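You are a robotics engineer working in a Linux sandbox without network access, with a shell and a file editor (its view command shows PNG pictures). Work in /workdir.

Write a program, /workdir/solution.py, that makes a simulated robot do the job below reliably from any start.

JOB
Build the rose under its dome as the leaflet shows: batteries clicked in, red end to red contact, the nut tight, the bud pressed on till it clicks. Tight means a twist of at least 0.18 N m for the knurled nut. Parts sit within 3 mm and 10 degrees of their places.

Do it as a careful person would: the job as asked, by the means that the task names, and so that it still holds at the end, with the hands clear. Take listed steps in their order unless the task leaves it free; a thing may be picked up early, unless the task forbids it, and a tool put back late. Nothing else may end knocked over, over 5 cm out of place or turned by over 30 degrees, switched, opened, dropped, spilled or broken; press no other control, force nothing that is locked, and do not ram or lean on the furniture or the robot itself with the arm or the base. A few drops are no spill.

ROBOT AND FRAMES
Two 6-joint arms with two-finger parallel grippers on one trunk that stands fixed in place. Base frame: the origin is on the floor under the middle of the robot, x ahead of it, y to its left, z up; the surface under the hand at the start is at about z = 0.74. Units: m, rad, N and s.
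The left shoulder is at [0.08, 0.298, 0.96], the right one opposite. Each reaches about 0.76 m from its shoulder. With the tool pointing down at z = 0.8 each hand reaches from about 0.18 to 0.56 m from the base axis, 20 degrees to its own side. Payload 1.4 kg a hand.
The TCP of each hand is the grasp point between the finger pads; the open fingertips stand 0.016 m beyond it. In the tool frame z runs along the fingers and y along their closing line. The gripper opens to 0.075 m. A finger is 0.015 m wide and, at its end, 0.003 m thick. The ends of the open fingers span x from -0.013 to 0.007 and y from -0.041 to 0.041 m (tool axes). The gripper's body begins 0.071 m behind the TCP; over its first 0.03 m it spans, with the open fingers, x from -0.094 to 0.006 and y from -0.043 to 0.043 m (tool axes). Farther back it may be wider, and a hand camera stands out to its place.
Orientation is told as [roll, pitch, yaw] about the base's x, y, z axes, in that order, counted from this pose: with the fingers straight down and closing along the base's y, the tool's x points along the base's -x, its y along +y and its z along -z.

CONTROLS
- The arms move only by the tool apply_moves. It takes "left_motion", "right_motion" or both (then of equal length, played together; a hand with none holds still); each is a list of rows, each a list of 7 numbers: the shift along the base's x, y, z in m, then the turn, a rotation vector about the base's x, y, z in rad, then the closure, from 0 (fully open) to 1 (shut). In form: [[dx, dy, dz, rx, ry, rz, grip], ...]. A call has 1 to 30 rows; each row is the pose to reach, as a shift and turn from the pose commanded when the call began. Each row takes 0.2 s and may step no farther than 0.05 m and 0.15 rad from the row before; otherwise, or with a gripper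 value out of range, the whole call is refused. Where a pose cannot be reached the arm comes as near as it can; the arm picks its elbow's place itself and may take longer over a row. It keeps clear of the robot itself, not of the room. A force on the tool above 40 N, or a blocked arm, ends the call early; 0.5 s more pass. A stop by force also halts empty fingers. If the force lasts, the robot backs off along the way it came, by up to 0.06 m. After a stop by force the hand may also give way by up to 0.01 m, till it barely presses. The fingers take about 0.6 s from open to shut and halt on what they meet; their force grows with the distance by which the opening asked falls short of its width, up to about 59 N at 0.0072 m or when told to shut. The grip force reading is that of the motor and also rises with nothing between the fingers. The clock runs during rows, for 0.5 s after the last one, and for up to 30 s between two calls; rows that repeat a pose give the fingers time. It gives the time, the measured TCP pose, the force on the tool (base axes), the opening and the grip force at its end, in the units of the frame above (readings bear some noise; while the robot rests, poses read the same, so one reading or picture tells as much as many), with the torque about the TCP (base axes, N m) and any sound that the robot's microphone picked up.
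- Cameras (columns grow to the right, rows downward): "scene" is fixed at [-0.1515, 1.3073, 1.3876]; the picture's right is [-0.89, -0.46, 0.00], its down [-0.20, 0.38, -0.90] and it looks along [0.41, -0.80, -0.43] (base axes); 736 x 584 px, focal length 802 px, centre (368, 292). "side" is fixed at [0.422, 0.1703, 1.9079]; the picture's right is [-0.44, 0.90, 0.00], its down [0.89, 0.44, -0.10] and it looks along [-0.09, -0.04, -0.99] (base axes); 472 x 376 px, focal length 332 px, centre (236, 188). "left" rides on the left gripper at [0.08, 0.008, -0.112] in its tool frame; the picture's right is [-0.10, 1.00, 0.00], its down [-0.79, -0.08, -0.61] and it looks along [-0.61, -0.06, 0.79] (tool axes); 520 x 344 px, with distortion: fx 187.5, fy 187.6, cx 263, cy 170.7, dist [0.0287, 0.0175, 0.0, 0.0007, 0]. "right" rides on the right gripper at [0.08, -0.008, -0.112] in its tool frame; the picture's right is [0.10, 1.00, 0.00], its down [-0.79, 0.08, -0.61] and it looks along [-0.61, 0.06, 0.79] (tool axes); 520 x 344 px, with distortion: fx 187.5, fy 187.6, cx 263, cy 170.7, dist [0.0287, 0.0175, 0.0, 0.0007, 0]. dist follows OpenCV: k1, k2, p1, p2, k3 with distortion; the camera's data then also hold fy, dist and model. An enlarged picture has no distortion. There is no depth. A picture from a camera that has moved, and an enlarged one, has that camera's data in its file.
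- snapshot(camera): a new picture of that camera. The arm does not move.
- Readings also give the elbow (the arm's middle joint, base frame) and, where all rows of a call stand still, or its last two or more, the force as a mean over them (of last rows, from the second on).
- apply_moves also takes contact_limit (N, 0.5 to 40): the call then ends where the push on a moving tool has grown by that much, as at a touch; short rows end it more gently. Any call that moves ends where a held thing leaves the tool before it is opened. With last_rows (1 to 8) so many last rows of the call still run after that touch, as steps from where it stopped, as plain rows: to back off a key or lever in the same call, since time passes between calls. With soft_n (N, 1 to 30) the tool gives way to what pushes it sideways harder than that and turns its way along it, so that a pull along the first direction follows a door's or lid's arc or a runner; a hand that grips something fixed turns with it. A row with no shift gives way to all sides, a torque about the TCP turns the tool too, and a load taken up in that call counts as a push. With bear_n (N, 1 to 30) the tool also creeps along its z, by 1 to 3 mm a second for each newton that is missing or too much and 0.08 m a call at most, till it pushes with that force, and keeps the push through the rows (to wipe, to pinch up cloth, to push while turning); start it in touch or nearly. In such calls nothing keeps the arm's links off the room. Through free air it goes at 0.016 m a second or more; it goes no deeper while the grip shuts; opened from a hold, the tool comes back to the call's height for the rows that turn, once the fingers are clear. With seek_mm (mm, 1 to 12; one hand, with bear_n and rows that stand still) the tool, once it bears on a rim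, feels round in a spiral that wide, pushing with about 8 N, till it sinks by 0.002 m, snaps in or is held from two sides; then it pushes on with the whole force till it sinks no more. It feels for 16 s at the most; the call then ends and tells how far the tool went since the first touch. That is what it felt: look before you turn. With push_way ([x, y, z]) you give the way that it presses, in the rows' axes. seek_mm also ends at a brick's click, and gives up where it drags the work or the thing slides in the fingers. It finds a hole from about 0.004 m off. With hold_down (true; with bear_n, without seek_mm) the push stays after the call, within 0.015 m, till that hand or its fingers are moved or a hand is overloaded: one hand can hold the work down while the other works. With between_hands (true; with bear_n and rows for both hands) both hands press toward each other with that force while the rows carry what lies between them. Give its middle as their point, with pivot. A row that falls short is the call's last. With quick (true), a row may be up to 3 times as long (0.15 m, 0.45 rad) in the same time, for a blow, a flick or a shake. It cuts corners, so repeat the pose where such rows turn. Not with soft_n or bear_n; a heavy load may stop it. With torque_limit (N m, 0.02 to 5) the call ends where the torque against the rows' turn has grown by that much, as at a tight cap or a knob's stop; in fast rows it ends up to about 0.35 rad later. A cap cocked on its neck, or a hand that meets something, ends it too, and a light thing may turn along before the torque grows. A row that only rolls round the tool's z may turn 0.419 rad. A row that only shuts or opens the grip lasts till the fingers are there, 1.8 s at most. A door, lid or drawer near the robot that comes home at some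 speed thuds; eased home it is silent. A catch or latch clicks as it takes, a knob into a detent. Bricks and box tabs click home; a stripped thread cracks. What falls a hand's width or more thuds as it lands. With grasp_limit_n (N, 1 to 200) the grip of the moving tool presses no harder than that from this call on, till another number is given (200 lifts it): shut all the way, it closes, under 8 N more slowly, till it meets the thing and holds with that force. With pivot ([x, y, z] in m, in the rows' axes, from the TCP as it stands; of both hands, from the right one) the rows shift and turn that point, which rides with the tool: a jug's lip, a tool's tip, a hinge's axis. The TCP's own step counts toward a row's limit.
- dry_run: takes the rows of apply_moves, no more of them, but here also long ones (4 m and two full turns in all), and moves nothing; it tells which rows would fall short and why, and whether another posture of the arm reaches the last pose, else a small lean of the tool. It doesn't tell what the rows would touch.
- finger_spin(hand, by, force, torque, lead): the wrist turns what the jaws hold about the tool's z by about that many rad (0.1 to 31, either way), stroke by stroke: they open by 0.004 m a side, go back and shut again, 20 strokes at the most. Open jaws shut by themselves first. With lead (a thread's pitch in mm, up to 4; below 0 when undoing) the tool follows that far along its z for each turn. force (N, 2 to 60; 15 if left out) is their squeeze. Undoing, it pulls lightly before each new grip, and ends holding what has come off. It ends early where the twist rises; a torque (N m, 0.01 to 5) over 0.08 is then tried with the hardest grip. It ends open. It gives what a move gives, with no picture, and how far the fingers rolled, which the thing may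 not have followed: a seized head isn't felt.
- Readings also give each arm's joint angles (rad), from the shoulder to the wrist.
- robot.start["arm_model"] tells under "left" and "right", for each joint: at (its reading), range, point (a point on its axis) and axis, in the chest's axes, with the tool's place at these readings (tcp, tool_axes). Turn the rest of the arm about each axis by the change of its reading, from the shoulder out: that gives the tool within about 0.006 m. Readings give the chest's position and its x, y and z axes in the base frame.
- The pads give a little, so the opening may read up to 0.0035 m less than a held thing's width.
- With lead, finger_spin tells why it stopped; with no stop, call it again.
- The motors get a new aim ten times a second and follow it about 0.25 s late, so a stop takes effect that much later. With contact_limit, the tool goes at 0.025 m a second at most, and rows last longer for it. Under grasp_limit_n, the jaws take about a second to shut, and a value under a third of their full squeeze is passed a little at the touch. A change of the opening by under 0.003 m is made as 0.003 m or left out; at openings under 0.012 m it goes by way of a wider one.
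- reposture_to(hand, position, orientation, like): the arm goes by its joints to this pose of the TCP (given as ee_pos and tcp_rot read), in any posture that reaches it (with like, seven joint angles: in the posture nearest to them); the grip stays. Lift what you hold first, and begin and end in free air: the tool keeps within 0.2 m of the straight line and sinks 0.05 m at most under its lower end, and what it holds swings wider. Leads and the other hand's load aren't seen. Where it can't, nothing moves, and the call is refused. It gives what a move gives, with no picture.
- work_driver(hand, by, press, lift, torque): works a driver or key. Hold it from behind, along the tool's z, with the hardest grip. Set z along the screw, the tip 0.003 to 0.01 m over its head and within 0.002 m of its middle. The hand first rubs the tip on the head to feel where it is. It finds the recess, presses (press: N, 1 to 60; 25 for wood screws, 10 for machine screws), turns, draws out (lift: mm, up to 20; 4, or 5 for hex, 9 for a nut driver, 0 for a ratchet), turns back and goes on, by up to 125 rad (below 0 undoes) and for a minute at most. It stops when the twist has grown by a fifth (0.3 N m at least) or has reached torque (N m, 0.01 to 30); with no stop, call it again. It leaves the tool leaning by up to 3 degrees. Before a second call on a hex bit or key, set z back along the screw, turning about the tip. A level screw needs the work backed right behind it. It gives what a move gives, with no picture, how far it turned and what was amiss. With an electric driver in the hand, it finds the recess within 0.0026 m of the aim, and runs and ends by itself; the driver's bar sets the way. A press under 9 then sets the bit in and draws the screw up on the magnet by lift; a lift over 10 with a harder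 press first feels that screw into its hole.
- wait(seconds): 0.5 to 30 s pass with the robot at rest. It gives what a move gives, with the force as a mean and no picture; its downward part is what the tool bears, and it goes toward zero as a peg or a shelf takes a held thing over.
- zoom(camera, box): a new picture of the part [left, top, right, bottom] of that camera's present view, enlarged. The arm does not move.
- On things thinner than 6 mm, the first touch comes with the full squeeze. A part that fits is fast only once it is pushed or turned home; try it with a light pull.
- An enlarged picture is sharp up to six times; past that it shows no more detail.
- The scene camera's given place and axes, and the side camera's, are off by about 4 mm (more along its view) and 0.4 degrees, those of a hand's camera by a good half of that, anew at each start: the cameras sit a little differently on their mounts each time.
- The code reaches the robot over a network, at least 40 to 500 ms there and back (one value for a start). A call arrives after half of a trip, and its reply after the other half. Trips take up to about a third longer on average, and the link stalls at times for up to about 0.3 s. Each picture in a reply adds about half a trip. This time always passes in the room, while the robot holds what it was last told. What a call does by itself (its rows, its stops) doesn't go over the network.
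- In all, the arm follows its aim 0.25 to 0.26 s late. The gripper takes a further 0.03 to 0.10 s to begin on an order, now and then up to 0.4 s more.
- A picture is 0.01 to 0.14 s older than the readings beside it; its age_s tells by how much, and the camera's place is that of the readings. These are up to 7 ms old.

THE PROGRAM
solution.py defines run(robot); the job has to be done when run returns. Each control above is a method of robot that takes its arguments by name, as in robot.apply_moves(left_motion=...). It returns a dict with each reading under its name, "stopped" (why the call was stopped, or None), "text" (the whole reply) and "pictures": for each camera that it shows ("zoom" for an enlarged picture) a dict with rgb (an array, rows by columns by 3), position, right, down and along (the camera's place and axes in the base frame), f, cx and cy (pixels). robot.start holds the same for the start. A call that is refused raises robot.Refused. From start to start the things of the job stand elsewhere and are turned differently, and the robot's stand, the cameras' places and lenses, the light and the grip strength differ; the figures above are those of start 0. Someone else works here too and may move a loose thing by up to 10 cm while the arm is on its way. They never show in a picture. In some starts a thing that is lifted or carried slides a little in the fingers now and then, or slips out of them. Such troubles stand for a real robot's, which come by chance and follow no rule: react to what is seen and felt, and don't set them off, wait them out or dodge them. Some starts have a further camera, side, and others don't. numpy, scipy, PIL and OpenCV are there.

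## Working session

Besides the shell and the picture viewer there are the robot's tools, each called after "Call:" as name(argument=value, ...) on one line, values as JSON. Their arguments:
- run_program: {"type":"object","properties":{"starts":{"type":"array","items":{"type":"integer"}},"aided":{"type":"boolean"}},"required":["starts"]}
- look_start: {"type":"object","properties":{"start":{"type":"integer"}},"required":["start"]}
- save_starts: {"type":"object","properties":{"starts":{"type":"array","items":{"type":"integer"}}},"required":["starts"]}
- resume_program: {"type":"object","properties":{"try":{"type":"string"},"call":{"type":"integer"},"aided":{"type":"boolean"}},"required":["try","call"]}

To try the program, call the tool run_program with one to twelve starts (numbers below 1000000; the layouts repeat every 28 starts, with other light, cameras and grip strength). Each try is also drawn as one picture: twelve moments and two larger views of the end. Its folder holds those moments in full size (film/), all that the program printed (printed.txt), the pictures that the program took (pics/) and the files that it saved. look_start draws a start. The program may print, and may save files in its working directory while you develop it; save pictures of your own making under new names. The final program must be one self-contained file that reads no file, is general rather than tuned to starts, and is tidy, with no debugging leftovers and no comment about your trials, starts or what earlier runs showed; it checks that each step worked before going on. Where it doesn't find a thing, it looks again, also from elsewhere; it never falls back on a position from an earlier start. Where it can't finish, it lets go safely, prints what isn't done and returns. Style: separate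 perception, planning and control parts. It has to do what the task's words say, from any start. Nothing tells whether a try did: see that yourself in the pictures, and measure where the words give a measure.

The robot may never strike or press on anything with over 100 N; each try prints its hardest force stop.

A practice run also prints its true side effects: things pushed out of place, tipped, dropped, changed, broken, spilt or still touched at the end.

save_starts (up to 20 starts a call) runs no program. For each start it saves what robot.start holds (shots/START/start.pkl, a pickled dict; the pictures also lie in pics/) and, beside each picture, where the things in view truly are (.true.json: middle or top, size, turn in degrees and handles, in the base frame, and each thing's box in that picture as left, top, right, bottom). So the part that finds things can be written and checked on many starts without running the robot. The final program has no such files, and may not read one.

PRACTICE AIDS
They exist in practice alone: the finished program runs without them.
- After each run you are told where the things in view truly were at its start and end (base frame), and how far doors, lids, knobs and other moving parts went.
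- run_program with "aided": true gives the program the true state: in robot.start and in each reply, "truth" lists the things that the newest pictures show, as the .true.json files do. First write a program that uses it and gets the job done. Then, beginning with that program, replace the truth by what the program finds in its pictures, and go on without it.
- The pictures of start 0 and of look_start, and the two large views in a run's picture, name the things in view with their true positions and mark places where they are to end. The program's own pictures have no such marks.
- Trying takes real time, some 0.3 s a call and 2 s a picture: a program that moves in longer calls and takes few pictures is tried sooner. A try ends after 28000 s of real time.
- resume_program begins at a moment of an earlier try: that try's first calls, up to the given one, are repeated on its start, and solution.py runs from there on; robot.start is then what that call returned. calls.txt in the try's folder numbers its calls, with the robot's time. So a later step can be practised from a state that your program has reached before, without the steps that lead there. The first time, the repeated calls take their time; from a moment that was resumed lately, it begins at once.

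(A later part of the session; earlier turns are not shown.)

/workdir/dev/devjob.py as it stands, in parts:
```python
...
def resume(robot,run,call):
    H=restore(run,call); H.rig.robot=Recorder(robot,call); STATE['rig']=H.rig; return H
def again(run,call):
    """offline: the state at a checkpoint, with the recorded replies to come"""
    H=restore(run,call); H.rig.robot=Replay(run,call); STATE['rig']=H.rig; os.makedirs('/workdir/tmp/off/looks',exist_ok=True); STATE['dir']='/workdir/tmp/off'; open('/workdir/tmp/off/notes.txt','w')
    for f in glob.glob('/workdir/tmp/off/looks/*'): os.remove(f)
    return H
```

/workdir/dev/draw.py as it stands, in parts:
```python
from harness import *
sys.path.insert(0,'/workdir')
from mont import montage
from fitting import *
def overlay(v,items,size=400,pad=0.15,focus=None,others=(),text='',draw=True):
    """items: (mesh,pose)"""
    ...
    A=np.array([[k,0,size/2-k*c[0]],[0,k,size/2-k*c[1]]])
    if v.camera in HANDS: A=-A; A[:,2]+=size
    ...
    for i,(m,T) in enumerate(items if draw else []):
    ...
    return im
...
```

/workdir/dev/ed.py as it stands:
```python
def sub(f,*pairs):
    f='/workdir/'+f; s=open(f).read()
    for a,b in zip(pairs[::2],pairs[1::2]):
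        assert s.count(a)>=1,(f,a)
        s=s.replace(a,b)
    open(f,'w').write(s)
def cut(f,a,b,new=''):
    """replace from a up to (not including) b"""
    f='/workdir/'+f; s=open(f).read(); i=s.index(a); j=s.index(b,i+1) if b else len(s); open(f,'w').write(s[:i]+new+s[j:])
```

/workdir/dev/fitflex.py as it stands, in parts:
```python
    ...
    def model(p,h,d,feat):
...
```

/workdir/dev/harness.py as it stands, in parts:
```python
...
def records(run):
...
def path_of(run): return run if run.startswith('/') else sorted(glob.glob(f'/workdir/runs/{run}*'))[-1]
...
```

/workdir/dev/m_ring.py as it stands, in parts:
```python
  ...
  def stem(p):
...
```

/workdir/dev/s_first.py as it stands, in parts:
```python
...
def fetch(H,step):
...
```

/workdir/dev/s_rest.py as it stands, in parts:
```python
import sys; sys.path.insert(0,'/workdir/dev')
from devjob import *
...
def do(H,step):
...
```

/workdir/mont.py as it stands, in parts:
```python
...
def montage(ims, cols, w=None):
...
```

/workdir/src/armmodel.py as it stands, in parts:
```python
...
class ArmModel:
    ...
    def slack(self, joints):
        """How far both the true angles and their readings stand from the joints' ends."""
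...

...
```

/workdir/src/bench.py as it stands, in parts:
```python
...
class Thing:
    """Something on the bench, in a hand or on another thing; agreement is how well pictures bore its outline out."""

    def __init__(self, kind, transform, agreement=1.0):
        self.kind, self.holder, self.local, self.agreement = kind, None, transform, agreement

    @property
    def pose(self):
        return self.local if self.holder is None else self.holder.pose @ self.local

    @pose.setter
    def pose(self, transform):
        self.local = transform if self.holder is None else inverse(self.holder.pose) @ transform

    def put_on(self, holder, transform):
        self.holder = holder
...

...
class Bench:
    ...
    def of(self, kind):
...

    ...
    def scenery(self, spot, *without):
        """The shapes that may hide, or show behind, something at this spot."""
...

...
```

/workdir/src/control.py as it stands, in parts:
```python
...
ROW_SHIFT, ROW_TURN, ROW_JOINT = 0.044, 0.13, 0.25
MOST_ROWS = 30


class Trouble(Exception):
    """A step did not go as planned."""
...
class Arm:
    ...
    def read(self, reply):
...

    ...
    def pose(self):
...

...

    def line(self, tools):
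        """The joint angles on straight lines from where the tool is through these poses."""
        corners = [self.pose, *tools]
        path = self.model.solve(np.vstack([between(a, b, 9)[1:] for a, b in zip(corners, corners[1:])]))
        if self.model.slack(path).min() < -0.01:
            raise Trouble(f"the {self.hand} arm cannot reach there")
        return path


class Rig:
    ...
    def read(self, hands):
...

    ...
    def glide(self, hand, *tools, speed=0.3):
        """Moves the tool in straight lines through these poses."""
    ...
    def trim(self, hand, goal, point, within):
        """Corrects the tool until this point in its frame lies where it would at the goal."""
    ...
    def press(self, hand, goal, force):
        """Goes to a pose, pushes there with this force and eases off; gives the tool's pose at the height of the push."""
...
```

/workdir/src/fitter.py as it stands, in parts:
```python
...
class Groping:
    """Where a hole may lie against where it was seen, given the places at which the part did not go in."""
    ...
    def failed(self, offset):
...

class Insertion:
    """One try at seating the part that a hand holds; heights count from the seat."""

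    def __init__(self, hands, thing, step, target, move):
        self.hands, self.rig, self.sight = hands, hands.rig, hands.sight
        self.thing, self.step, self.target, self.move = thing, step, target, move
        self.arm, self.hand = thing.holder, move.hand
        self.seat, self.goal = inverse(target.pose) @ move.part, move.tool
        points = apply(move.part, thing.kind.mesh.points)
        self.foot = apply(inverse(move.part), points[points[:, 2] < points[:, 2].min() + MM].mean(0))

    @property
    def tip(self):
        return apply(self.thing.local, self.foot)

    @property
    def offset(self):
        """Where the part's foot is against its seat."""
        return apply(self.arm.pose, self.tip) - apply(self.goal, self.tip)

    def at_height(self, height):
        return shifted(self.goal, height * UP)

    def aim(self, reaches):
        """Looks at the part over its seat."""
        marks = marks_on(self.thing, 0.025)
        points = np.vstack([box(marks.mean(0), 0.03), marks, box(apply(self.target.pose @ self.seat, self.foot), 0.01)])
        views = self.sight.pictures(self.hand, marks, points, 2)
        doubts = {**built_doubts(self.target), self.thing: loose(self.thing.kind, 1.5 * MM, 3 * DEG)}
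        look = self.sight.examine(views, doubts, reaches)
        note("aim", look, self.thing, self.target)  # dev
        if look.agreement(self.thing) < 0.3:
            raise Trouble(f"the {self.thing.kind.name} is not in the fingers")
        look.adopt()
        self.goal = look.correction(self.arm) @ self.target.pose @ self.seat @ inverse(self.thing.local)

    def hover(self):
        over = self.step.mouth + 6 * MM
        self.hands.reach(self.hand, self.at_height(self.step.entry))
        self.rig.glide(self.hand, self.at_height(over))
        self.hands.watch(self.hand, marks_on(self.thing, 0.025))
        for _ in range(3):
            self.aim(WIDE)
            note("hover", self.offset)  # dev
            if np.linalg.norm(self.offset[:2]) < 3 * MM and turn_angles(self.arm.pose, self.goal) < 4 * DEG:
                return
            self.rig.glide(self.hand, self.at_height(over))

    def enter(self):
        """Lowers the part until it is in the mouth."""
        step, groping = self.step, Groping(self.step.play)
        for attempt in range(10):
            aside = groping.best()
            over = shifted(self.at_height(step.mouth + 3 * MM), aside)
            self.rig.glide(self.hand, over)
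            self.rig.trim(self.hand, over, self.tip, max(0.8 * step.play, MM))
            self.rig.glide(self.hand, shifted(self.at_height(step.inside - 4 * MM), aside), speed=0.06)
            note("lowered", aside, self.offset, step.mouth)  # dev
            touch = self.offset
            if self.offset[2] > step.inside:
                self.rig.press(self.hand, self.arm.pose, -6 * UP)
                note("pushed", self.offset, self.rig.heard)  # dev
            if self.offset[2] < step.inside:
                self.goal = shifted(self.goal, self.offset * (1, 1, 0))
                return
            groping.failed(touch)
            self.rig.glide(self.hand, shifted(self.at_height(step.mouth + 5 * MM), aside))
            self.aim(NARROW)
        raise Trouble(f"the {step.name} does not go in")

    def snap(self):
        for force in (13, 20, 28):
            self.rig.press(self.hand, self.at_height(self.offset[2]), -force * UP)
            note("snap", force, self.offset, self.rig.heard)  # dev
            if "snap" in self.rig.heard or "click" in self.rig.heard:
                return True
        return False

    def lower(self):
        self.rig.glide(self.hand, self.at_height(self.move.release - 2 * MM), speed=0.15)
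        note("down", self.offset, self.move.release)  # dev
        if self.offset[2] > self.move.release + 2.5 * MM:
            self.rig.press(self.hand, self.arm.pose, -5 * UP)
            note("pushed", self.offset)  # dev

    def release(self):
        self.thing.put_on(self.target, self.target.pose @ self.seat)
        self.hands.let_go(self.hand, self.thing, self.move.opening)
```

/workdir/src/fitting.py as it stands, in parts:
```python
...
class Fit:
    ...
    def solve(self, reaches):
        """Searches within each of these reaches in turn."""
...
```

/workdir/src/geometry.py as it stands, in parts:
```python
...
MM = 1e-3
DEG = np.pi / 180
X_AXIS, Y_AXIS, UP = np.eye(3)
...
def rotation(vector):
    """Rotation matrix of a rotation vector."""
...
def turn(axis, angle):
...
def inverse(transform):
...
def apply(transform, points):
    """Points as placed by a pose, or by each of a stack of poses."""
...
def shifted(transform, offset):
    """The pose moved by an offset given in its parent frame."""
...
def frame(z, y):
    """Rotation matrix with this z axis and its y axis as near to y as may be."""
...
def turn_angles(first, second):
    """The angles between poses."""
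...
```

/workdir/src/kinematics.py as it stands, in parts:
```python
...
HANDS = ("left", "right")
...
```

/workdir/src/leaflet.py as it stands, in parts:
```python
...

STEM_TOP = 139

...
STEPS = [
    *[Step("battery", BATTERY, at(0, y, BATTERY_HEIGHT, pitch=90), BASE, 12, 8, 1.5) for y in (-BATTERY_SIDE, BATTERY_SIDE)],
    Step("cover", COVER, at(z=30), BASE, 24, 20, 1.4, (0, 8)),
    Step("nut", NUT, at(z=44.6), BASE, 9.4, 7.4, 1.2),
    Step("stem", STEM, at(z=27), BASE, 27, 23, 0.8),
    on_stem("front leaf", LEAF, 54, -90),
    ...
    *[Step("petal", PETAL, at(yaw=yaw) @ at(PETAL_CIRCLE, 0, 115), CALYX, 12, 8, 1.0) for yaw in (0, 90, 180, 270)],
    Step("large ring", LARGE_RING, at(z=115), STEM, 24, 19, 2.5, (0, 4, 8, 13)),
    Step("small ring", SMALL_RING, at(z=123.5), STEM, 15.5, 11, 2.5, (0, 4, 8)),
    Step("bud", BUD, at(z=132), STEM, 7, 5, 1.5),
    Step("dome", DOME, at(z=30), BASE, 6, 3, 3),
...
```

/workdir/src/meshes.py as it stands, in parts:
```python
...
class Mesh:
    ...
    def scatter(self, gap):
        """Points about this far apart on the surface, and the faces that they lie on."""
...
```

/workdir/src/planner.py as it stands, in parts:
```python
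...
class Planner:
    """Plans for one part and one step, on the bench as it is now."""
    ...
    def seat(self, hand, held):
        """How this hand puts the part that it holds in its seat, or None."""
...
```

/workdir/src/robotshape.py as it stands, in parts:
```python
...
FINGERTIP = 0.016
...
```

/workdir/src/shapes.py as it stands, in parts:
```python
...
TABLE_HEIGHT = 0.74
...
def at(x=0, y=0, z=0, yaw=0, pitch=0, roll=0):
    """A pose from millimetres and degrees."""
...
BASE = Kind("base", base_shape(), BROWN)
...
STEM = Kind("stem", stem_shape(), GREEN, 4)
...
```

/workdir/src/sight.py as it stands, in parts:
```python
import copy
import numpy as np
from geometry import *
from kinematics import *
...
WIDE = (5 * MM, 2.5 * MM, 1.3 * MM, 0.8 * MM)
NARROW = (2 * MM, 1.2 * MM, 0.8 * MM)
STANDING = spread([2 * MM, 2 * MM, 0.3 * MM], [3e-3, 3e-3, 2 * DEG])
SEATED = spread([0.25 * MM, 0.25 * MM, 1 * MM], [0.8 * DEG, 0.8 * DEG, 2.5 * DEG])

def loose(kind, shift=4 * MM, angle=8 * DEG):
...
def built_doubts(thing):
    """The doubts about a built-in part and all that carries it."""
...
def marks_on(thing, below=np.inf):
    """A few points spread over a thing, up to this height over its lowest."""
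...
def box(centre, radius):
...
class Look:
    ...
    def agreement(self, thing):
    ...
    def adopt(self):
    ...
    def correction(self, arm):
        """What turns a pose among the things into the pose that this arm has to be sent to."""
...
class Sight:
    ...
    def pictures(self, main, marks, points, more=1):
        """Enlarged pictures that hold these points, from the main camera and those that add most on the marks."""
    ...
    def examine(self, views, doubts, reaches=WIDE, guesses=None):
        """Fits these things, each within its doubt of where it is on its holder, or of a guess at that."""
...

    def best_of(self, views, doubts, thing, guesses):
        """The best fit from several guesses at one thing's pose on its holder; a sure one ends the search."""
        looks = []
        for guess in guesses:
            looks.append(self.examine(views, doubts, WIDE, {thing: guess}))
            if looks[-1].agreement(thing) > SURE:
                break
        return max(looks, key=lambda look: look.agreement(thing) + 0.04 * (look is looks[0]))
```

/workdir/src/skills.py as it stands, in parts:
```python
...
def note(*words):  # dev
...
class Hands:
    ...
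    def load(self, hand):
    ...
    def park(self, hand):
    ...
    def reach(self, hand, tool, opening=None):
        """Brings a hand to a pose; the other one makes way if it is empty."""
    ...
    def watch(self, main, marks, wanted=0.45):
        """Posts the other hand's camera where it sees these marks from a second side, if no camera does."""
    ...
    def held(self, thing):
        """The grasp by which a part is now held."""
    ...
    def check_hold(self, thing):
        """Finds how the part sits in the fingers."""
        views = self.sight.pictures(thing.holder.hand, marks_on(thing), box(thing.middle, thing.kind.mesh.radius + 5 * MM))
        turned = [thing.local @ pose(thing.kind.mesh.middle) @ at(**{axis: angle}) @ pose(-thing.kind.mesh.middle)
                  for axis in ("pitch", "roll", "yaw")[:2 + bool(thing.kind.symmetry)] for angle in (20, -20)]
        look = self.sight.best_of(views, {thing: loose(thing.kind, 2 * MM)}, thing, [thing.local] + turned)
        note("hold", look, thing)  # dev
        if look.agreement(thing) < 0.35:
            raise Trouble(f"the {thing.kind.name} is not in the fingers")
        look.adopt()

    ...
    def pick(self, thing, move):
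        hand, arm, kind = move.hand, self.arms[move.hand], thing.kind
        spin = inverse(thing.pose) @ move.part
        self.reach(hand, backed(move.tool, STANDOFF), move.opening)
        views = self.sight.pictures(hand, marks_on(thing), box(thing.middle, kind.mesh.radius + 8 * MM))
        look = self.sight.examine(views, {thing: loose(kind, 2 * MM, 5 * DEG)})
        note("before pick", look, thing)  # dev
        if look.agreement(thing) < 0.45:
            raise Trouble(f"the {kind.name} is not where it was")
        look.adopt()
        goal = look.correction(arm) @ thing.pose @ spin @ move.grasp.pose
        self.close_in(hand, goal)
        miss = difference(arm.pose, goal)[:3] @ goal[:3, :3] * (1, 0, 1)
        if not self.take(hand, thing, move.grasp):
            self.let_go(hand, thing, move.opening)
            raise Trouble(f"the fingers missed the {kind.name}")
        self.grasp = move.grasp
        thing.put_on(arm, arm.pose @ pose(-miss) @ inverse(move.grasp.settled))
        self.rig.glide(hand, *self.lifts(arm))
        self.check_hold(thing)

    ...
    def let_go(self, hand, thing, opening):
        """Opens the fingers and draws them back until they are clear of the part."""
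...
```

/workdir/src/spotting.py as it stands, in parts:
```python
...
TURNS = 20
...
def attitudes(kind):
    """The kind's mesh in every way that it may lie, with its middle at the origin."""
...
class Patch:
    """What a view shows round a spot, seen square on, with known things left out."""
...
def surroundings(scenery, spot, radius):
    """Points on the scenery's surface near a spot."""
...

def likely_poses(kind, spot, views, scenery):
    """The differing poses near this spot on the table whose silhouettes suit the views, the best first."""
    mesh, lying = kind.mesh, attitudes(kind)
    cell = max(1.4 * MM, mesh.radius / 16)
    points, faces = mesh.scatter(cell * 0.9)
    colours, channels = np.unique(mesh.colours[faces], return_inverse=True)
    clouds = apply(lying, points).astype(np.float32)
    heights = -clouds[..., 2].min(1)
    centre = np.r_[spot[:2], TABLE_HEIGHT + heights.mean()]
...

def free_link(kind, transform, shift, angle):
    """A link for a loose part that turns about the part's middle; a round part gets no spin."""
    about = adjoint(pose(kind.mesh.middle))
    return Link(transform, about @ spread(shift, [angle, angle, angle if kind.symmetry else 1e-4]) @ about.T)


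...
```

```bash
cd /workdir && export OMP_NUM_THREADS=1 && cat > /tmp/e.py <<'EOF'
import sys; sys.path.insert(0,'/workdir/dev')
from ed import *
cut('src/spotting.py','def likely_poses','def free_link','''def silhouette_gains(kind, lying, centre, shifts, views, scenery):
    """How well the views' colours bear out each attitude with its middle at each shift from the centre."""
    mesh = kind.mesh
    cell = max(1.4 * MM, mesh.radius / 16)
    points, faces = mesh.scatter(cell * 0.9)
    colours, channels = np.unique(mesh.colours[faces], return_inverse=True)
    clouds, size = apply(lying, points).astype(np.float32), int(mesh.radius / cell) + 1
    half = size + int(np.linalg.norm(shifts, axis=1).max() / cell)
    return sum(Patch(view, centre, cell, half, colours, scenery).gains(clouds, channels, shifts, size) for view in views)


def ranked_poses(kind, lying, places, gains, least_turn):
    """The attitudes that differ by this angle or more, each at its best place, the best first."""
    best, places = gains.max(1), places[gains.argmax(1)]
    floor = max(0.7 * best.max(), 0)
    while best.max() > floor:
        index = best.argmax()
        yield shifted(lying[index], places[index])
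        apart = turn_angles(lying, lying[index]) if kind.symmetry == 1 else np.arccos(
            np.clip(lying[:, :3, 2] @ lying[index, :3, 2], -1, 1))
        best[apart < least_turn] = -np.inf


def likely_poses(kind, spot, views, scenery):
    """The poses at rest near this spot on the table whose silhouettes suit the views, the best first."""
    lying = attitudes(kind)
    heights = -apply(lying, kind.mesh.points)[..., 2].min(1)
    centre = np.r_[spot[:2], TABLE_HEIGHT + heights.mean()]
    sideways = np.arange(-21, 22, 3) * MM
    levels = np.arange(heights.min() - MM, heights.max() + 19 * MM, 3 * MM)
    shifts = np.stack(np.meshgrid(sideways, sideways, levels - heights.mean()), -1).reshape(-1, 3)
    gains = silhouette_gains(kind, lying, centre, shifts, views, scenery)
    lift = shifts[:, 2] + heights.mean() - heights[:, None]
    ground = surroundings(scenery, centre, 0.05)
    near = np.linalg.norm((centre + shifts)[:, None, :2] - ground[:, :2], axis=2) < 0.4 * kind.mesh.radius
    props = (near * (ground[:, 2] - TABLE_HEIGHT)).max(1, initial=0)
    gains[(lift < -3 * MM) | (lift > props + 3 * MM)] = -np.inf
    gains[:len(kind.rests) * TURNS] *= 1.08
    return ranked_poses(kind, lying, centre + shifts, gains, 25 * DEG)


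def ball_grid(count):
    """The points of a cubic grid within the unit ball, so many steps from the middle to the rim."""
    points = np.stack(np.meshgrid(*[np.linspace(-1, 1, 2 * count + 1)] * 3), -1).reshape(-1, 3)
    return points[np.linalg.norm(points, axis=1) < 1.01]


def nearby_poses(kind, transform, views, scenery):
    """The poses near this one whose silhouettes suit the views, the best first."""
    turns, shifts = ball_grid(4), ball_grid(8)
    turns = turns if kind.symmetry else turns[turns[:, 2] == 0]
    lying = np.array([pose(matrix=transform[:3, :3] @ rotation(44 * DEG * way)) @ pose(-kind.mesh.middle) for way in turns])
    centre = apply(transform, kind.mesh.middle)
    gains = silhouette_gains(kind, lying, centre, 16 * MM * shifts, views, scenery)
    gains *= 1 - 0.05 * ((turns ** 2).sum(1)[:, None] + (shifts ** 2).sum(1))
    return ranked_poses(kind, lying, centre + 16 * MM * shifts, gains, 14 * DEG)


''')
cut('src/sight.py','    def best_of',None,'''    def locate(self, views, thing, doubts, guesses=()):
        """As examine; if the thing is not surely where it is expected, these guesses and the poses near it are tried."""

        def trials():
            yield from guesses
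            holder = thing.pose @ inverse(thing.local)
            for found in itertools.islice(nearby_poses(thing.kind, thing.pose, views, self.bench.scenery(thing.middle, thing)), 5):
                yield inverse(holder) @ found

        best = self.examine(views, doubts)
        merit = best.agreement(thing) + 0.04
        for guess in trials() if merit < CERTAIN + 0.04 else ():
            look = self.examine(views, {**doubts, thing: loose(thing.kind)}, WIDE, {thing: guess})
            if look.agreement(thing) > merit:
                best, merit = look, look.agreement(thing)
                if merit > CERTAIN + 0.08:
                    break
        return best
''')
sub('src/sight.py','import copy\n','import copy\nimport itertools\n','NARROW = (2 * MM, 1.2 * MM, 0.8 * MM)\n','NARROW = (2 * MM, 1.2 * MM, 0.8 * MM)\nCERTAIN, LIKELY = 0.68, 0.5\n')
cut('src/skills.py','        turned = [thing.local','        note("hold"','''        look = self.sight.locate(views, thing, {thing: loose(thing.kind, 2 * MM)})
''')
sub('src/skills.py','look = self.sight.examine(views, {thing: loose(kind, 2 * MM, 5 * DEG)})','look = self.sight.locate(views, thing, {thing: loose(kind, 2 * MM, 5 * DEG)})')
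sub('src/leaflet.py','STEM_TOP = 139','STEM_TOP = 142','at(z=27), BASE, 27, 23','at(z=30), BASE, 24, 20','24, 19, 2.5','27, 21, 2.5','15.5, 11, 2.5','18.5, 13, 2.5','at(z=132)','at(z=135)')
EOF
python /tmp/e.py; cat > /tmp/t2.py <<'EOF'
import sys; sys.path.insert(0,'/workdir/dev')
from s_rest import *
import time
H=again('021_start2',351)
try:
    t=time.time(); fetch(H,STEPS[7])
except End as e: print(e)
print(time.time()-t); print(open('/workdir/tmp/off/notes.txt').read())
EOF
timeout 200 python /tmp/t2.py
```

```text
pictures 51 calls 50
2.064772129058838
[351] PLAN right leaf right 1.3 23.9
[354] before pick leaf 0.88 d[0.3 0.9 -0.4 1deg] right/scene
[355] at grasp [-0.8 0.1 0.6 0deg]
[356] shut 12.4 53.8
[359] hold leaf 0.90 d[-0.5 -1.2 -1.7 3deg] right/scene
[359] seat 0.6 2.2 0.0
```

```bash
cd /workdir && export OMP_NUM_THREADS=1 && cat > /tmp/t2.py <<'EOF'
import sys; sys.path.insert(0,'/workdir/dev')
from s_rest import *
import time
H=again('021_start2',351)
old=Sight.locate
def loc(s,views,thing,doubts,guesses=()):
    for R in ([5e-3],[5e-3,2.5e-3],WIDE,[8e-3,5e-3,2.5e-3,1.3e-3,.8e-3],[5e-3,5e-3,2.5e-3,1.3e-3,.8e-3],NARROW):
        note('try',s.examine(views,doubts,R),thing)
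    return old(s,views,thing,doubts)
Sight.locate=loc
try: fetch(H,STEPS[7])
except End as e: print(e)
print(open('/workdir/tmp/off/notes.txt').read())
EOF
timeout 200 python /tmp/t2.py; cd dev; python - <<'EOF'
from draw import *
F=sorted(glob.glob('/workdir/tmp/off/looks/0359*')); cv2.imwrite('/workdir/tmp/a.jpg',montage([F[i] for i in (0,4,12,1,5,13)],3,None),[1,85])
EOF
```

```text
pictures 51 calls 50
[351] PLAN right leaf right 1.3 23.9
[354] try leaf 0.90 d[0.2 0.5 -0.3 2deg] right/scene
[354] try leaf 0.91 d[0.3 0.6 -0.2 1deg] right/scene
[354] try leaf 0.88 d[0.3 0.9 -0.4 1deg] right/scene
[354] try leaf 0.88 d[0.3 0.9 -0.4 1deg] right/scene
[354] try leaf 0.88 d[0.3 0.9 -0.4 1deg] right/scene
[354] try leaf 0.88 d[0.3 0.9 -0.4 1deg] right/scene
[354] before pick leaf 0.88 d[0.3 0.9 -0.4 1deg] right/scene
[355] at grasp [-0.8 0.1 0.6 0deg]
[356] shut 12.4 53.8
[359] try leaf 0.43 d[1.8 0.3 -3.0 9deg] right/scene
[359] try leaf 0.50 d[2.2 0.4 -4.1 11deg] right/scene
[359] try leaf 0.34 d[2.5 0.4 -4.5 11deg] right/scene
[359] try leaf 0.91 d[5.7 4.5 -1.0 14deg] right/scene
[359] try leaf 0.37 d[3.0 1.8 -3.8 10deg] right/scene
[359] try leaf 0.16 d[0.2 0.8 -0.3 6deg] right/scene
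[359] hold leaf 0.90 d[-0.5 -1.2 -1.7 3deg] right/scene
[359] seat 0.6 2.2 0.0
```

View /workdir/tmp/a.jpg

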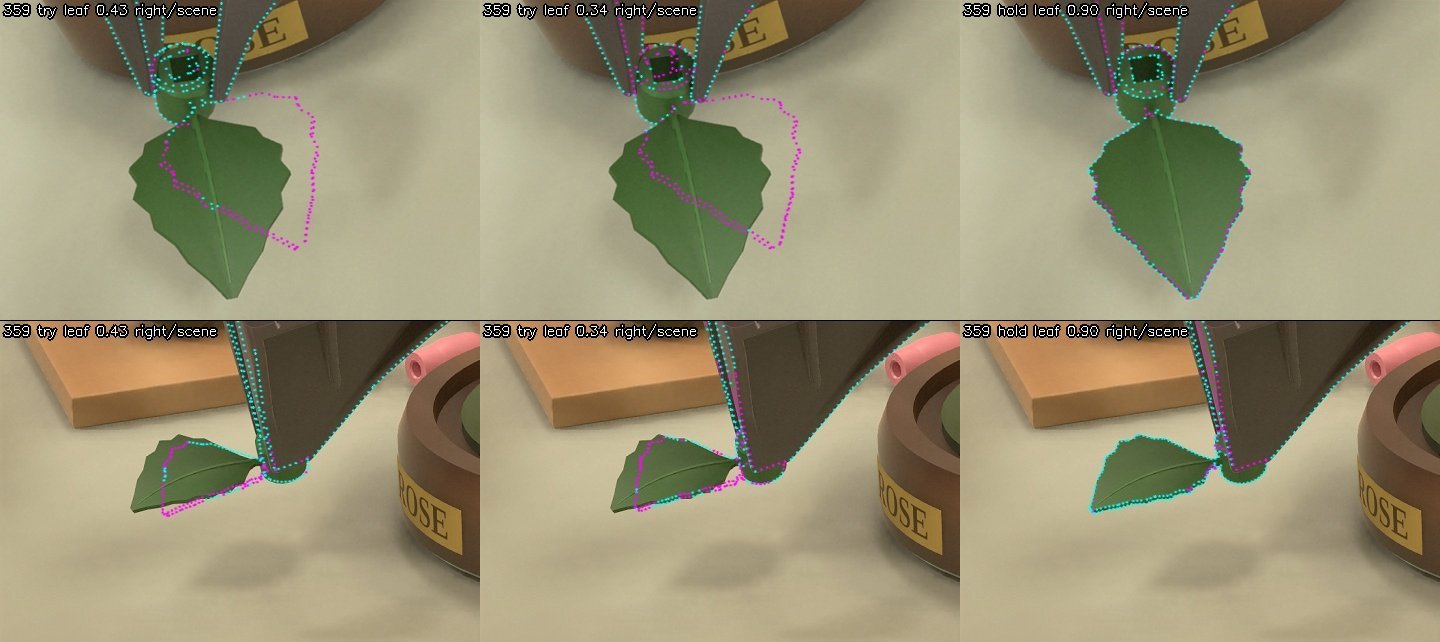

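```bash
cd /workdir && export OMP_NUM_THREADS=1 && cat > /tmp/e.py <<'EOF'
import sys; sys.path.insert(0,'/workdir/dev')
from ed import *
cut('src/fitter.py','class Insertion',None,'''class Insertion:
    """One try at seating the part that a hand holds; offsets count from the seat, in the axes of what takes it."""

    def __init__(self, hands, thing, step, target, move):
        self.hands, self.rig, self.sight = hands, hands.rig, hands.sight
        self.thing, self.step, self.target, self.move = thing, step, target, move
        self.arm, self.hand = thing.holder, move.hand
        self.seat = inverse(hands.bench.of(BASE)[0].pose @ target.place) @ move.part
        self.socket, self.aside = target.pose, np.zeros(3)
        points = apply(move.part, thing.kind.mesh.points)
        self.foot = apply(inverse(move.part), points[points[:, 2] < points[:, 2].min() + MM].mean(0))

    @property
    def tip(self):
        return apply(self.thing.local, self.foot)

    @property
    def offset(self):
        """Where the part's foot is against its seat."""
        return apply(inverse(self.socket) @ self.arm.pose, self.tip) - apply(self.seat, self.foot)

    def at_height(self, height):
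        return self.socket @ shifted(self.seat, self.aside + height * UP) @ inverse(self.thing.local)

    def aim(self):
        """Looks at the part over its seat."""
        marks = marks_on(self.thing, 0.025)
        points = np.vstack([box(marks.mean(0), 0.03), marks, box(apply(self.target.pose @ self.seat, self.foot), 0.01)])
        views = self.sight.pictures(self.hand, marks, points, 2)
        doubts = {**built_doubts(self.target), self.thing: loose(self.thing.kind, 1.5 * MM, 3 * DEG)}
        look = self.sight.locate(views, self.thing, doubts)
        note("aim", look, self.thing, self.target)  # dev
        if look.agreement(self.thing) < 0.35:
            raise Trouble(f"the {self.thing.kind.name} is not in the fingers")
        look.adopt()
        self.socket = look.correction(self.arm) @ self.target.pose

    def hover(self):
        over = self.step.mouth + 6 * MM
        self.hands.reach(self.hand, self.at_height(self.step.entry))
        self.rig.glide(self.hand, self.at_height(over))
        self.hands.watch(self.hand, marks_on(self.thing, 0.025))
        for _ in range(3):
            self.aim()
            note("hover", self.offset)  # dev
            if np.linalg.norm(self.offset[:2]) < 3 * MM and turn_angles(self.arm.pose, self.at_height(over)) < 4 * DEG:
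                return
            self.rig.glide(self.hand, self.at_height(over))

    def enter(self):
        """Lowers the part until it is in the mouth."""
        step, groping = self.step, Groping(self.step.play)
        for attempt in range(10):
            self.aside = groping.best()
            over = self.at_height(step.mouth + 3 * MM)
            self.rig.glide(self.hand, over)
            self.rig.trim(self.hand, over, self.tip, max(0.8 * step.play, MM))
            start = self.offset
            self.rig.glide(self.hand, self.at_height(step.inside - 4 * MM), speed=0.06)
            note("lowered", self.aside, start, self.offset, step.mouth)  # dev
            if self.offset[2] > step.inside:
                self.rig.press(self.hand, self.arm.pose, -5 * UP)
                note("pushed", self.offset, self.rig.heard)  # dev
            if self.offset[2] < step.inside:
                self.aside = self.offset * (1, 1, 0)
                return
            groping.failed((start + self.aside) / 2)
            self.rig.glide(self.hand, self.at_height(step.mouth + 5 * MM))
            self.aim()
        raise Trouble(f"the {step.name} does not go in")

    def snap(self):
        for force in (13, 20, 28):
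            self.rig.press(self.hand, self.at_height(self.offset[2]), -force * UP)
            note("snap", force, self.offset, self.rig.heard)  # dev
            if "snap" in self.rig.heard or "click" in self.rig.heard:
                return True
        return False

    def lower(self):
        self.rig.glide(self.hand, self.at_height(self.move.release - 2 * MM), speed=0.15)
        note("down", self.offset, self.move.release)  # dev
        if self.offset[2] > self.move.release + 2.5 * MM:
            self.rig.press(self.hand, self.arm.pose, -5 * UP)
            note("pushed", self.offset)  # dev

    def release(self):
        self.thing.put_on(self.target, self.target.pose @ self.seat)
        self.thing.place = self.target.place @ self.seat
        self.hands.let_go(self.hand, self.thing, self.move.opening)
''')
sub('src/bench.py','''how well pictures bore its outline out."""
''','''how well pictures bore its outline out.

    A part that is built in has a place: where it belongs in the base's frame.
    """

    place = np.eye(4)
''')
EOF
python /tmp/e.py; cat > solution.py <<'EOF'
import sys; sys.path.insert(0,'/workdir/dev')
from s_rest import *
def run(robot):
    H=resume(robot,'021_start2',351); stem=H.bench.of(STEM)[0]
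    stem.place=min(STEPS[4].seat@STEM.turns,key=lambda p:turn_angles(p,stem.local))
    try:
        for step in STEPS[7:]: do(H,step)
    except Trouble as e: note(str(e))
EOF
```

```text
(no output)
```

Call:
resume_program(try="021_start2", call=351)

```text
start 2: the program ran to its end; ended at 916 s after 248 calls; force stops 0; side effects: rs whorl mid is still touched; picture: runs/022_start2/film.png
truly, at the start (base frame, m): dome base middle [0.461, -0.224, 0.767], turned -85.0 degrees; battery cover middle [0.395, -0.491, 0.747], turned 11.0 degrees; rose stem middle [0.488, -0.065, 0.799], turned -90.0 degrees; rose leaf middle [0.295, 0.12, 0.75], turned -45.0 degrees; rose leaf middle [0.327, -0.245, 0.745], turned -153.0 degrees; rose leaf middle [0.297, -0.142, 0.745], turned -113.0 degrees; rose calyx middle [0.358, -0.035, 0.761], turned 80.0 degrees; outer petal middle [0.445, 0.133, 0.751], turned 3.0 degrees; outer petal middle [0.538, -0.116, 0.744], turned 6.0 degrees; outer petal middle [0.62, 0.167, 0.744], turned 25.0 degrees; outer petal middle [0.468, 0.267, 0.744], turned -143.0 degrees; large petal ring middle [0.662, 0.05, 0.76], turned -166.0 degrees; small petal ring middle [0.274, 0.204, 0.757], turned -85.0 degrees; clear dome middle [0.58, -0.509, 0.831], turned 139.0 degrees; battery middle [0.607, -0.21, 0.747], turned 106.0 degrees; battery middle [0.508, -0.344, 0.747], turned -39.0 degrees
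truly, at the end (base frame, m): dome base middle [0.462, -0.223, 0.767], turned -84.0 degrees; battery cover middle [0.462, -0.223, 0.777], turned -29.0 degrees; rose stem middle [0.462, -0.222, 0.826], turned -85.0 degrees; rose leaf middle [0.441, -0.224, 0.805], turned -174.0 degrees; rose leaf middle [0.464, -0.244, 0.833], turned -86.0 degrees; rose leaf middle [0.46, -0.201, 0.819], turned 95.0 degrees; rose calyx middle [0.462, -0.222, 0.845], turned -178.0 degrees; outer petal middle [0.434, -0.223, 0.869], turned -178.0 degrees; outer petal middle [0.464, -0.25, 0.869], turned -88.0 degrees; outer petal middle [0.462, -0.194, 0.869], turned 92.0 degrees; outer petal middle [0.49, -0.222, 0.869], turned 2.0 degrees; large petal ring middle [0.663, 0.049, 0.795], turned -166.0 degrees; small petal ring middle [0.274, 0.204, 0.757], turned -85.0 degrees; clear dome middle [0.58, -0.509, 0.831], turned 139.0 degrees; knurled nut middle [0.462, -0.223, 0.789], turned -28.0 degrees; lamp bud middle [0.441, -0.097, 0.748], turned 96.0 degrees
```

```bash
cd /workdir && cut -c1-150 runs/022_start2/notes.txt; cat runs/022_start2/printed.txt | tail
```

```text
[351] PLAN right leaf right 1.3 23.9
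[354] before pick leaf 0.88 d[0.4 1.1 -0.4 1deg] right/scene
[355] at grasp [0.6 0.9 1.9 0deg]
[356] shut 12.7 54.1
[359] hold leaf 0.91 d[1.6 -0.9 -0.2 3deg] right/scene
[359] seat 0.5 2.8 0.0
[363] aim leaf 0.90 d[-0.2 -0.0 0.5 0deg] stem 0.92 d[-1.6 0.2 -0.4 2deg] right/scene
[363] hover [ 0.3 -1.5 66.4]
[368] lowered [0. 0. 0.] [ 0.5 -0.1 64.3] [ 0.4 -0. 47.2] 60.0
[369] down [ 1.6 -0.2 0.1] 0.0
[373] DONE leaf 0.89 d[0.5 0.9 -0.7 3deg] stem 0.88 d[1.2 0.7 0.5 2deg] right/scene
[373] PLAN calyx right 0.0 1.2
[376] before pick calyx 0.76 d[-0.5 1.0 -0.4 3deg] right/scene
[377] at grasp [0.2 0.1 1.2 0deg]
[378] shut 37.5 53.8
[381] hold calyx 0.74 d[-1.1 -0.2 -0.5 1deg] right/scene
[381] seat 0.0 1.7 0.0
[385] aim calyx 0.71 d[-0.0 0.0 -0.1 0deg] stem 0.91 d[0.6 0.9 -0.1 1deg] right/scene
[385] hover [-3.3 3.4 52.6]
[388] aim calyx 0.70 d[0.0 0.0 -0.0 0deg] stem 0.91 d[0.1 -0.0 -0.0 0deg] right/scene
[388] hover [-1.3 0.4 52.2]
[393] lowered [0. 0. 0.] [ 1.6 1.2 48.5] [ 7.9 -1. 46.5] 46.0
[395] pushed [ 5.9 -2.2 46.4]
[398] aim calyx 0.70 d[0.1 -0.0 -0.1 0deg] stem 0.90 d[1.4 1.4 -0.0 2deg] right/scene
[403] lowered [-0.3 -0.3 0. ] [ 1.1 -0.2 50.4] [-0.2 -0.1 31.6] 46.0
[404] down [ 0.2 -0. 1. ] 0.0
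[408] DONE calyx 0.72 d[-0.3 0.2 -0.3 0deg] stem 0.85 d[-0.1 -1.0 0.4 1deg] right/scene
[408] PLAN petal right 4.1 9.4
[411] before pick petal 0.89 d[-1.1 0.7 -1.0 1deg] right/scene
[412] at grasp [-0.4 -0.0 0.8 0deg]
[413] shut 3.0 33.1
[416] hold petal 0.79 d[-0.2 -0.3 -0.3 2deg] right/scene
[421] before handover petal 0.88 d[-1.2 0.6 0.4 1deg] left/scene/side
[422] at grasp [0.2 0.1 0.4 0deg]
[423] shut 3.2 33.0
[427] hold petal 0.87 d[0.4 -1.4 -0.7 8deg] left/scene
[427] seat 0.6 80.9 0.0
[433] aim petal 0.84 d[0.1 0.1 -0.5 0deg] calyx 0.76 d[-0.2 0.1 -0.4 1deg] left/scene/side
[433] hover [ 1.6 -0.5 15.8]
[435] lowered [0. 0. 0.] [ 0. 0.3 13.7] [-0.6 -0.6 11.7] 12.0
[437] pushed [-0.7 -1.4 11.2]
[441] aim petal 0.85 d[-0.1 0.2 -0.1 0deg] calyx 0.77 d[0.2 -0.0 -0.1 0deg] left/scene/side
[443] lowered [ 0. -0.3 0. ] [-0.8 -0.3 15.9] [-0.2 -1.5 3. ] 12.0
[444] down [-1.1 -2.3 2. ] 0.0
[449] DONE petal 0.84 d[-1.2 -1.1 0.3 4deg] calyx 0.76 d[0.1 -0.2 0.2 2deg] left/scene/side
[449] PLAN petal left 3.6 21.8
[452] before pick petal 0.85 d[-0.2 0.3 -1.0 0deg] left/scene
[454] at grasp [-0.2 0.5 1.0 0deg]
[455] shut 2.7 53.7
[458] hold petal 0.89 d[1.5 1.3 -3.3 1deg] left/scene
[463] before handover petal 0.87 d[0.1 0.2 0.2 1deg] right/scene/left
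[464] at grasp [0.9 -0.1 0.4 0deg]
[465] shut 3.8 32.8
[469] hold petal 0.85 d[-0.1 -2.8 1.3 9deg] right/left
[469] stage
[473] PLAN petal right 2.5 59.4
[476] before pick petal 0.88 d[-0.6 0.7 0.0 7deg] right/side
[480] at grasp [4.7 -5.1 8.4 4deg]
[481] shut 2.4 32.6
[484] hold petal 0.85 d[-2.3 0.1 -0.3 8deg] right/side
[484] seat 0.3 42.2 0.0
[491] aim petal 0.87 d[0.2 -0.1 0.3 1deg] calyx 0.74 d[-0.0 -0.1 0.2 2deg] right/side/scene
[491] hover [ 2.5 -0.4 18. ]
[493] lowered [0. 0. 0.] [ 0.8 0. 15.9] [-0.4 -3.1 11.6] 12.0
[495] pushed [-0.6 -1.9 11.8]
[499] aim petal 0.87 d[0.1 0.2 -0.0 1deg] calyx 0.76 d[-0.2 -0.1 -0.0 1deg] right/scene/side
[502] lowered [-0.3 0. 0. ] [ 0. 0.9 14.6] [-1.9 -0.5 6.7] 12.0
[503] down [-1.4 -1.3 1.3] 0.0
[508] DONE petal 0.89 d[-0.7 -1.0 0.4 3deg] calyx 0.75 d[0.2 0.1 -0.0 4deg] right/side/scene
[508] PLAN petal left 3.7 25.0
[512] before pick petal 0.70 d[-1.0 -0.7 -1.8 1deg] left/scene
[514] at grasp [-0.8 -0.2 -2.3 0deg]
[515] shut 3.0 32.4
[518] hold petal 0.83 d[-1.9 0.4 0.6 1deg] left/scene
[523] before handover petal 0.79 d[0.2 0.0 -0.4 1deg] right/scene/left
[525] at grasp [0.2 -0.7 -0.5 0deg]
[526] shut 3.5 33.1
[530] hold petal 0.74 d[1.5 1.6 0.7 8deg] right/scene
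[530] seat 0.4 62.1 0.0
[535] aim petal 0.88 d[0.0 -0.1 -0.1 1deg] calyx 0.75 d[0.1 0.1 0.1 3deg] right/scene
[535] hover [-2. 1.8 16.7]
[537] lowered [0. 0. 0.] [ 0.7 -0.2 14.3] [0. 0.1 4. ] 12.0
[538] down [ 1.6 -1.6 1. ] 0.0
[543] DONE petal 0.87 d[1.1 -0.3 0.2 4deg] calyx 0.71 d[0.1 0.0 -0.1 1deg] right/side/scene
[543] PLAN petal left 10.2 18.8
[546] before pick petal 0.84 d[-0.2 0.0 -0.8 0deg] left/scene
[547] at grasp [0.0 0.4 0.9 0deg]
[548] shut 43.7 32.0
[551] hold petal 0.87 d[0.2 0.2 -0.8 2deg] left/scene
[551] stage
[555] PLAN petal left 2.9 10.7
[558] before pick petal 0.85 d[-0.6 3.0 -2.8 4deg] left/scene
[559] at grasp [-0.8 -0.2 0.9 0deg]
[560] shut 3.0 32.4
[563] hold petal 0.82 d[5.7 -0.0 -1.1 1deg] left/scene
[568] before handover petal 0.83 d[0.2 0.2 -0.4 1deg] right/left/scene
[569] at grasp [-0.5 -0.2 0.5 0deg]
[570] shut 3.8 32.8
[574] hold petal 0.84 d[0.5 -3.7 0.4 11deg] right/left
[574] seat 0.0 22.3 0.0
[579] aim petal 0.84 d[0.6 0.5 -0.1 3deg] calyx 0.76 d[0.2 -0.1 -0.2 2deg] right/scene/left
[579] hover [-3. -0.5 20.4]
[583] aim petal 0.84 d[-0.0 -0.0 -0.1 0deg] calyx 0.77 d[0.0 -0.0 -0.0 0deg] right/scene/left
[583] hover [ 0.9 0.1 18.1]
[585] lowered [0. 0. 0.] [-0.3 -0.6 16. ] [-0.1 0.1 3. ] 12.0
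[586] down [ 1.4 -1.6 1.3] 0.0
[591] DONE petal 0.87 d[0.2 1.2 0.2 3deg] calyx 0.75 d[-0.0 0.0 -0.1 1deg] right/scene/left
[591] PLAN large ring left 1.5 47.5
[594] before pick large ring 0.73 d[-0.8 -0.3 -0.2 2deg] left/scene
[595] at grasp [0.4 -0.5 1.1 0deg]
[596] shut 52.1 16.1
[599] hold large ring 0.72 d[-1.0 0.3 -0.3 18deg] left/scene
[599] seat 1.1 48.5 4.0
[599] the left arm cannot reach there
```

```bash
cd /workdir/dev && export OMP_NUM_THREADS=1 && python - <<'EOF'
from draw import *
r=path_of('022'); F=[sorted(glob.glob(r+f'/looks/{n:04d}*')) for n in (421,427,433,469,476,484,591,599)]
cv2.imwrite('/workdir/tmp/a.jpg',cv2.resize(montage([f for g in F for f in g[:2]],4,None),None,fx=.8,fy=.8,interpolation=cv2.INTER_AREA),[1,85])
L=records(r)
for n,name,kw,rep in L:
    if 476<n<=481 and name=='apply_moves': print(n,np.round(rep['right_joint angles'],2),rep['right_force'],rep['right_ee_pos'])
EOF
cat > /tmp/t2.py <<'EOF'
import sys; sys.path.insert(0,'/workdir/dev')
from s_rest import *
H=again('022_start2',591)
try: do(H,STEPS[13])
except BaseException as e: traceback.print_exc(limit=-4)
a=H.arms['left']; th=H.load('left'); pl=Planner({h:a.model for h,a in H.arms.items()},H.bench,th,STEPS[13]); p=pl.seat('left',H.held(th)); I=Insertion(H,th,STEPS[13],H.bench.of(STEM)[0],p)
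for h in (0,.033,.047):
    for T in (shifted(p.tool,h*UP),I.at_height(h)): q=a.model.solve(T); print(h,q,a.model.slack(q))
EOF
python /tmp/t2.py
```

```text
477 [-0.43  0.88  0.    2.26 -0.95  0.92  0.96] [-2.1, -0.5, 3.9] [0.4965, -0.3573, 0.7548]
478 [-0.42  0.89  0.    2.25 -0.95  0.93  0.96] [-3.9, -0.6, 4.3] [0.4985, -0.357, 0.7547]
479 [-0.42  0.9   0.    2.26 -1.    0.93  0.97] [-2.8, -3.5, 2.6] [0.5, -0.3565, 0.7545]
480 [-0.42  0.91  0.    2.26 -1.03  0.94  0.97] [-4.1, -4.4, 6.7] [0.5, -0.3557, 0.7541]
481 [-0.4   0.92  0.    2.26 -1.04  0.94  0.98] [-1.4, -1.3, 4.0] [0.4989, -0.3491, 0.749]
pictures 101 calls 100
0 [0.9267 1.0217 0.828  0.4678 1.5956 0.0468] 0.38424478408272184
0 [0.9256 1.0899 0.6841 0.5706 1.5767 0.0154] 0.2403308682172372
0.033 [0.9265 1.0304 0.6804 0.6066 1.5955 0.0467] 0.2366556006931238
0.033 [0.9254 1.1631 0.4089 0.7727 1.5766 0.0153] -0.03488006957484485
0.047 [0.9264 1.0498 0.5873 0.6803 1.5954 0.0466] 0.14355707769017673
0.047 [0.9254    nan    nan    nan 1.5766 0.0152] -1.0Traceback (most recent call last):
  File "/tmp/t2.py", line 4, in <module>
    try: do(H,STEPS[13])
         ~~^^^^^^^^^^^^^
  File "/workdir/dev/s_rest.py", line 14, in do
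    target=H.bench.of(step.target)[0]; th,p=fetch(H,step); I=Insertion(H,th,step,target,p); I.hover(); save((H,I),H.rig,step.name.replace(' ','')+'_hover'); finish(H,I)
                                                                                            ~~~~~~~^^
  File "/workdir/src/fitter.py", line 70, in hover
    self.hands.reach(self.hand, self.at_height(self.step.entry))
    ~~~~~~~~~~~~~~~~^^^^^^^^^^^^^^^^^^^^^^^^^^^^^^^^^^^^^^^^^^^^
  File "/workdir/src/skills.py", line 67, in reach
    raise Trouble(f"the {hand} arm cannot reach there")
control.Trouble: the left arm cannot reach there
```

View /workdir/tmp/a.jpg

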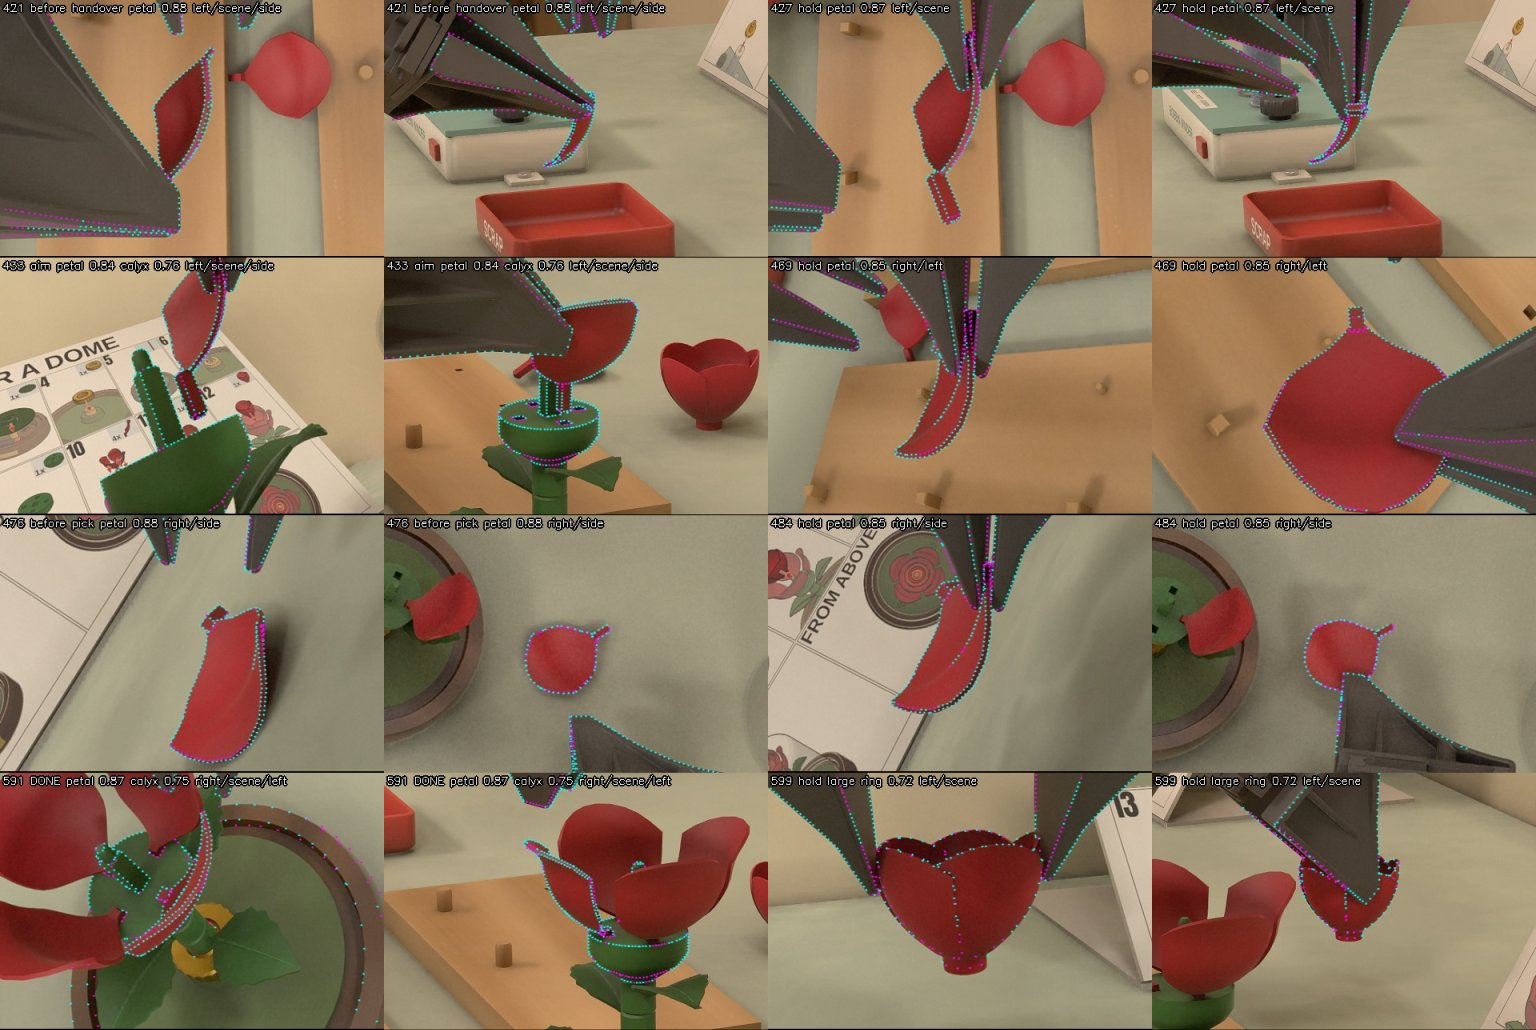

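```bash
cd /workdir && export OMP_NUM_THREADS=1 && cat > /tmp/e.py <<'EOF'
import sys; sys.path.insert(0,'/workdir/dev')
from ed import *
sub('src/control.py','''    def line(self, tools):''','''    def eased(self, tool, pivot=FINGERTIP * UP):
        """The pose, leant about a point in its frame by as little as brings it within reach."""
        centre = pose(apply(tool, pivot))
        tools = centre @ LEANS @ inverse(centre) @ tool
        return tools[np.argmax(self.model.slack(self.model.solve(tools)) > 0.01)]

    def line(self, tools):''','MOST_ROWS = 30\n','''MOST_ROWS = 30
LEANS = np.array([np.eye(4)] + [turn(axis, angle * DEG) for angle in (0.5, 1, 2, 3, 4.5, 6, 8)
                                for axis in [UP, -UP, *[(np.cos(way), np.sin(way), 0) for way in np.arange(12) * 30 * DEG]]])
''')
sub('src/fitter.py','''        return self.socket @ shifted(self.seat, self.aside + height * UP) @ inverse(self.thing.local)
''','''        """The tool's pose with the part's foot so high over the seat; the part stays upright though its socket leans."""
        part = self.socket @ shifted(self.seat, self.aside + height * UP)
        foot = pose(apply(part, self.foot))
        upright = foot @ pose(matrix=rotation(np.cross(self.socket[:3, 2], UP))) @ inverse(foot) @ part
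        return self.arm.eased(upright @ inverse(self.thing.local), self.tip)
''')
sub('src/skills.py','inverse(move.grasp.settled))\n        self.rig.glide(hand, *self.lifts','inverse(spin @ move.grasp.settled))\n        self.rig.glide(hand, *self.lifts')
EOF
python /tmp/e.py; cat > solution.py <<'EOF'
import sys; sys.path.insert(0,'/workdir/dev')
from s_rest import *
def run(robot):
    H=resume(robot,'022_start2',591)
    try:
        for step in STEPS[13:]: do(H,step)
        for h in HANDS: H.park(h)
    except Trouble as e: note(str(e))
EOF
```

```text
(no output)
```

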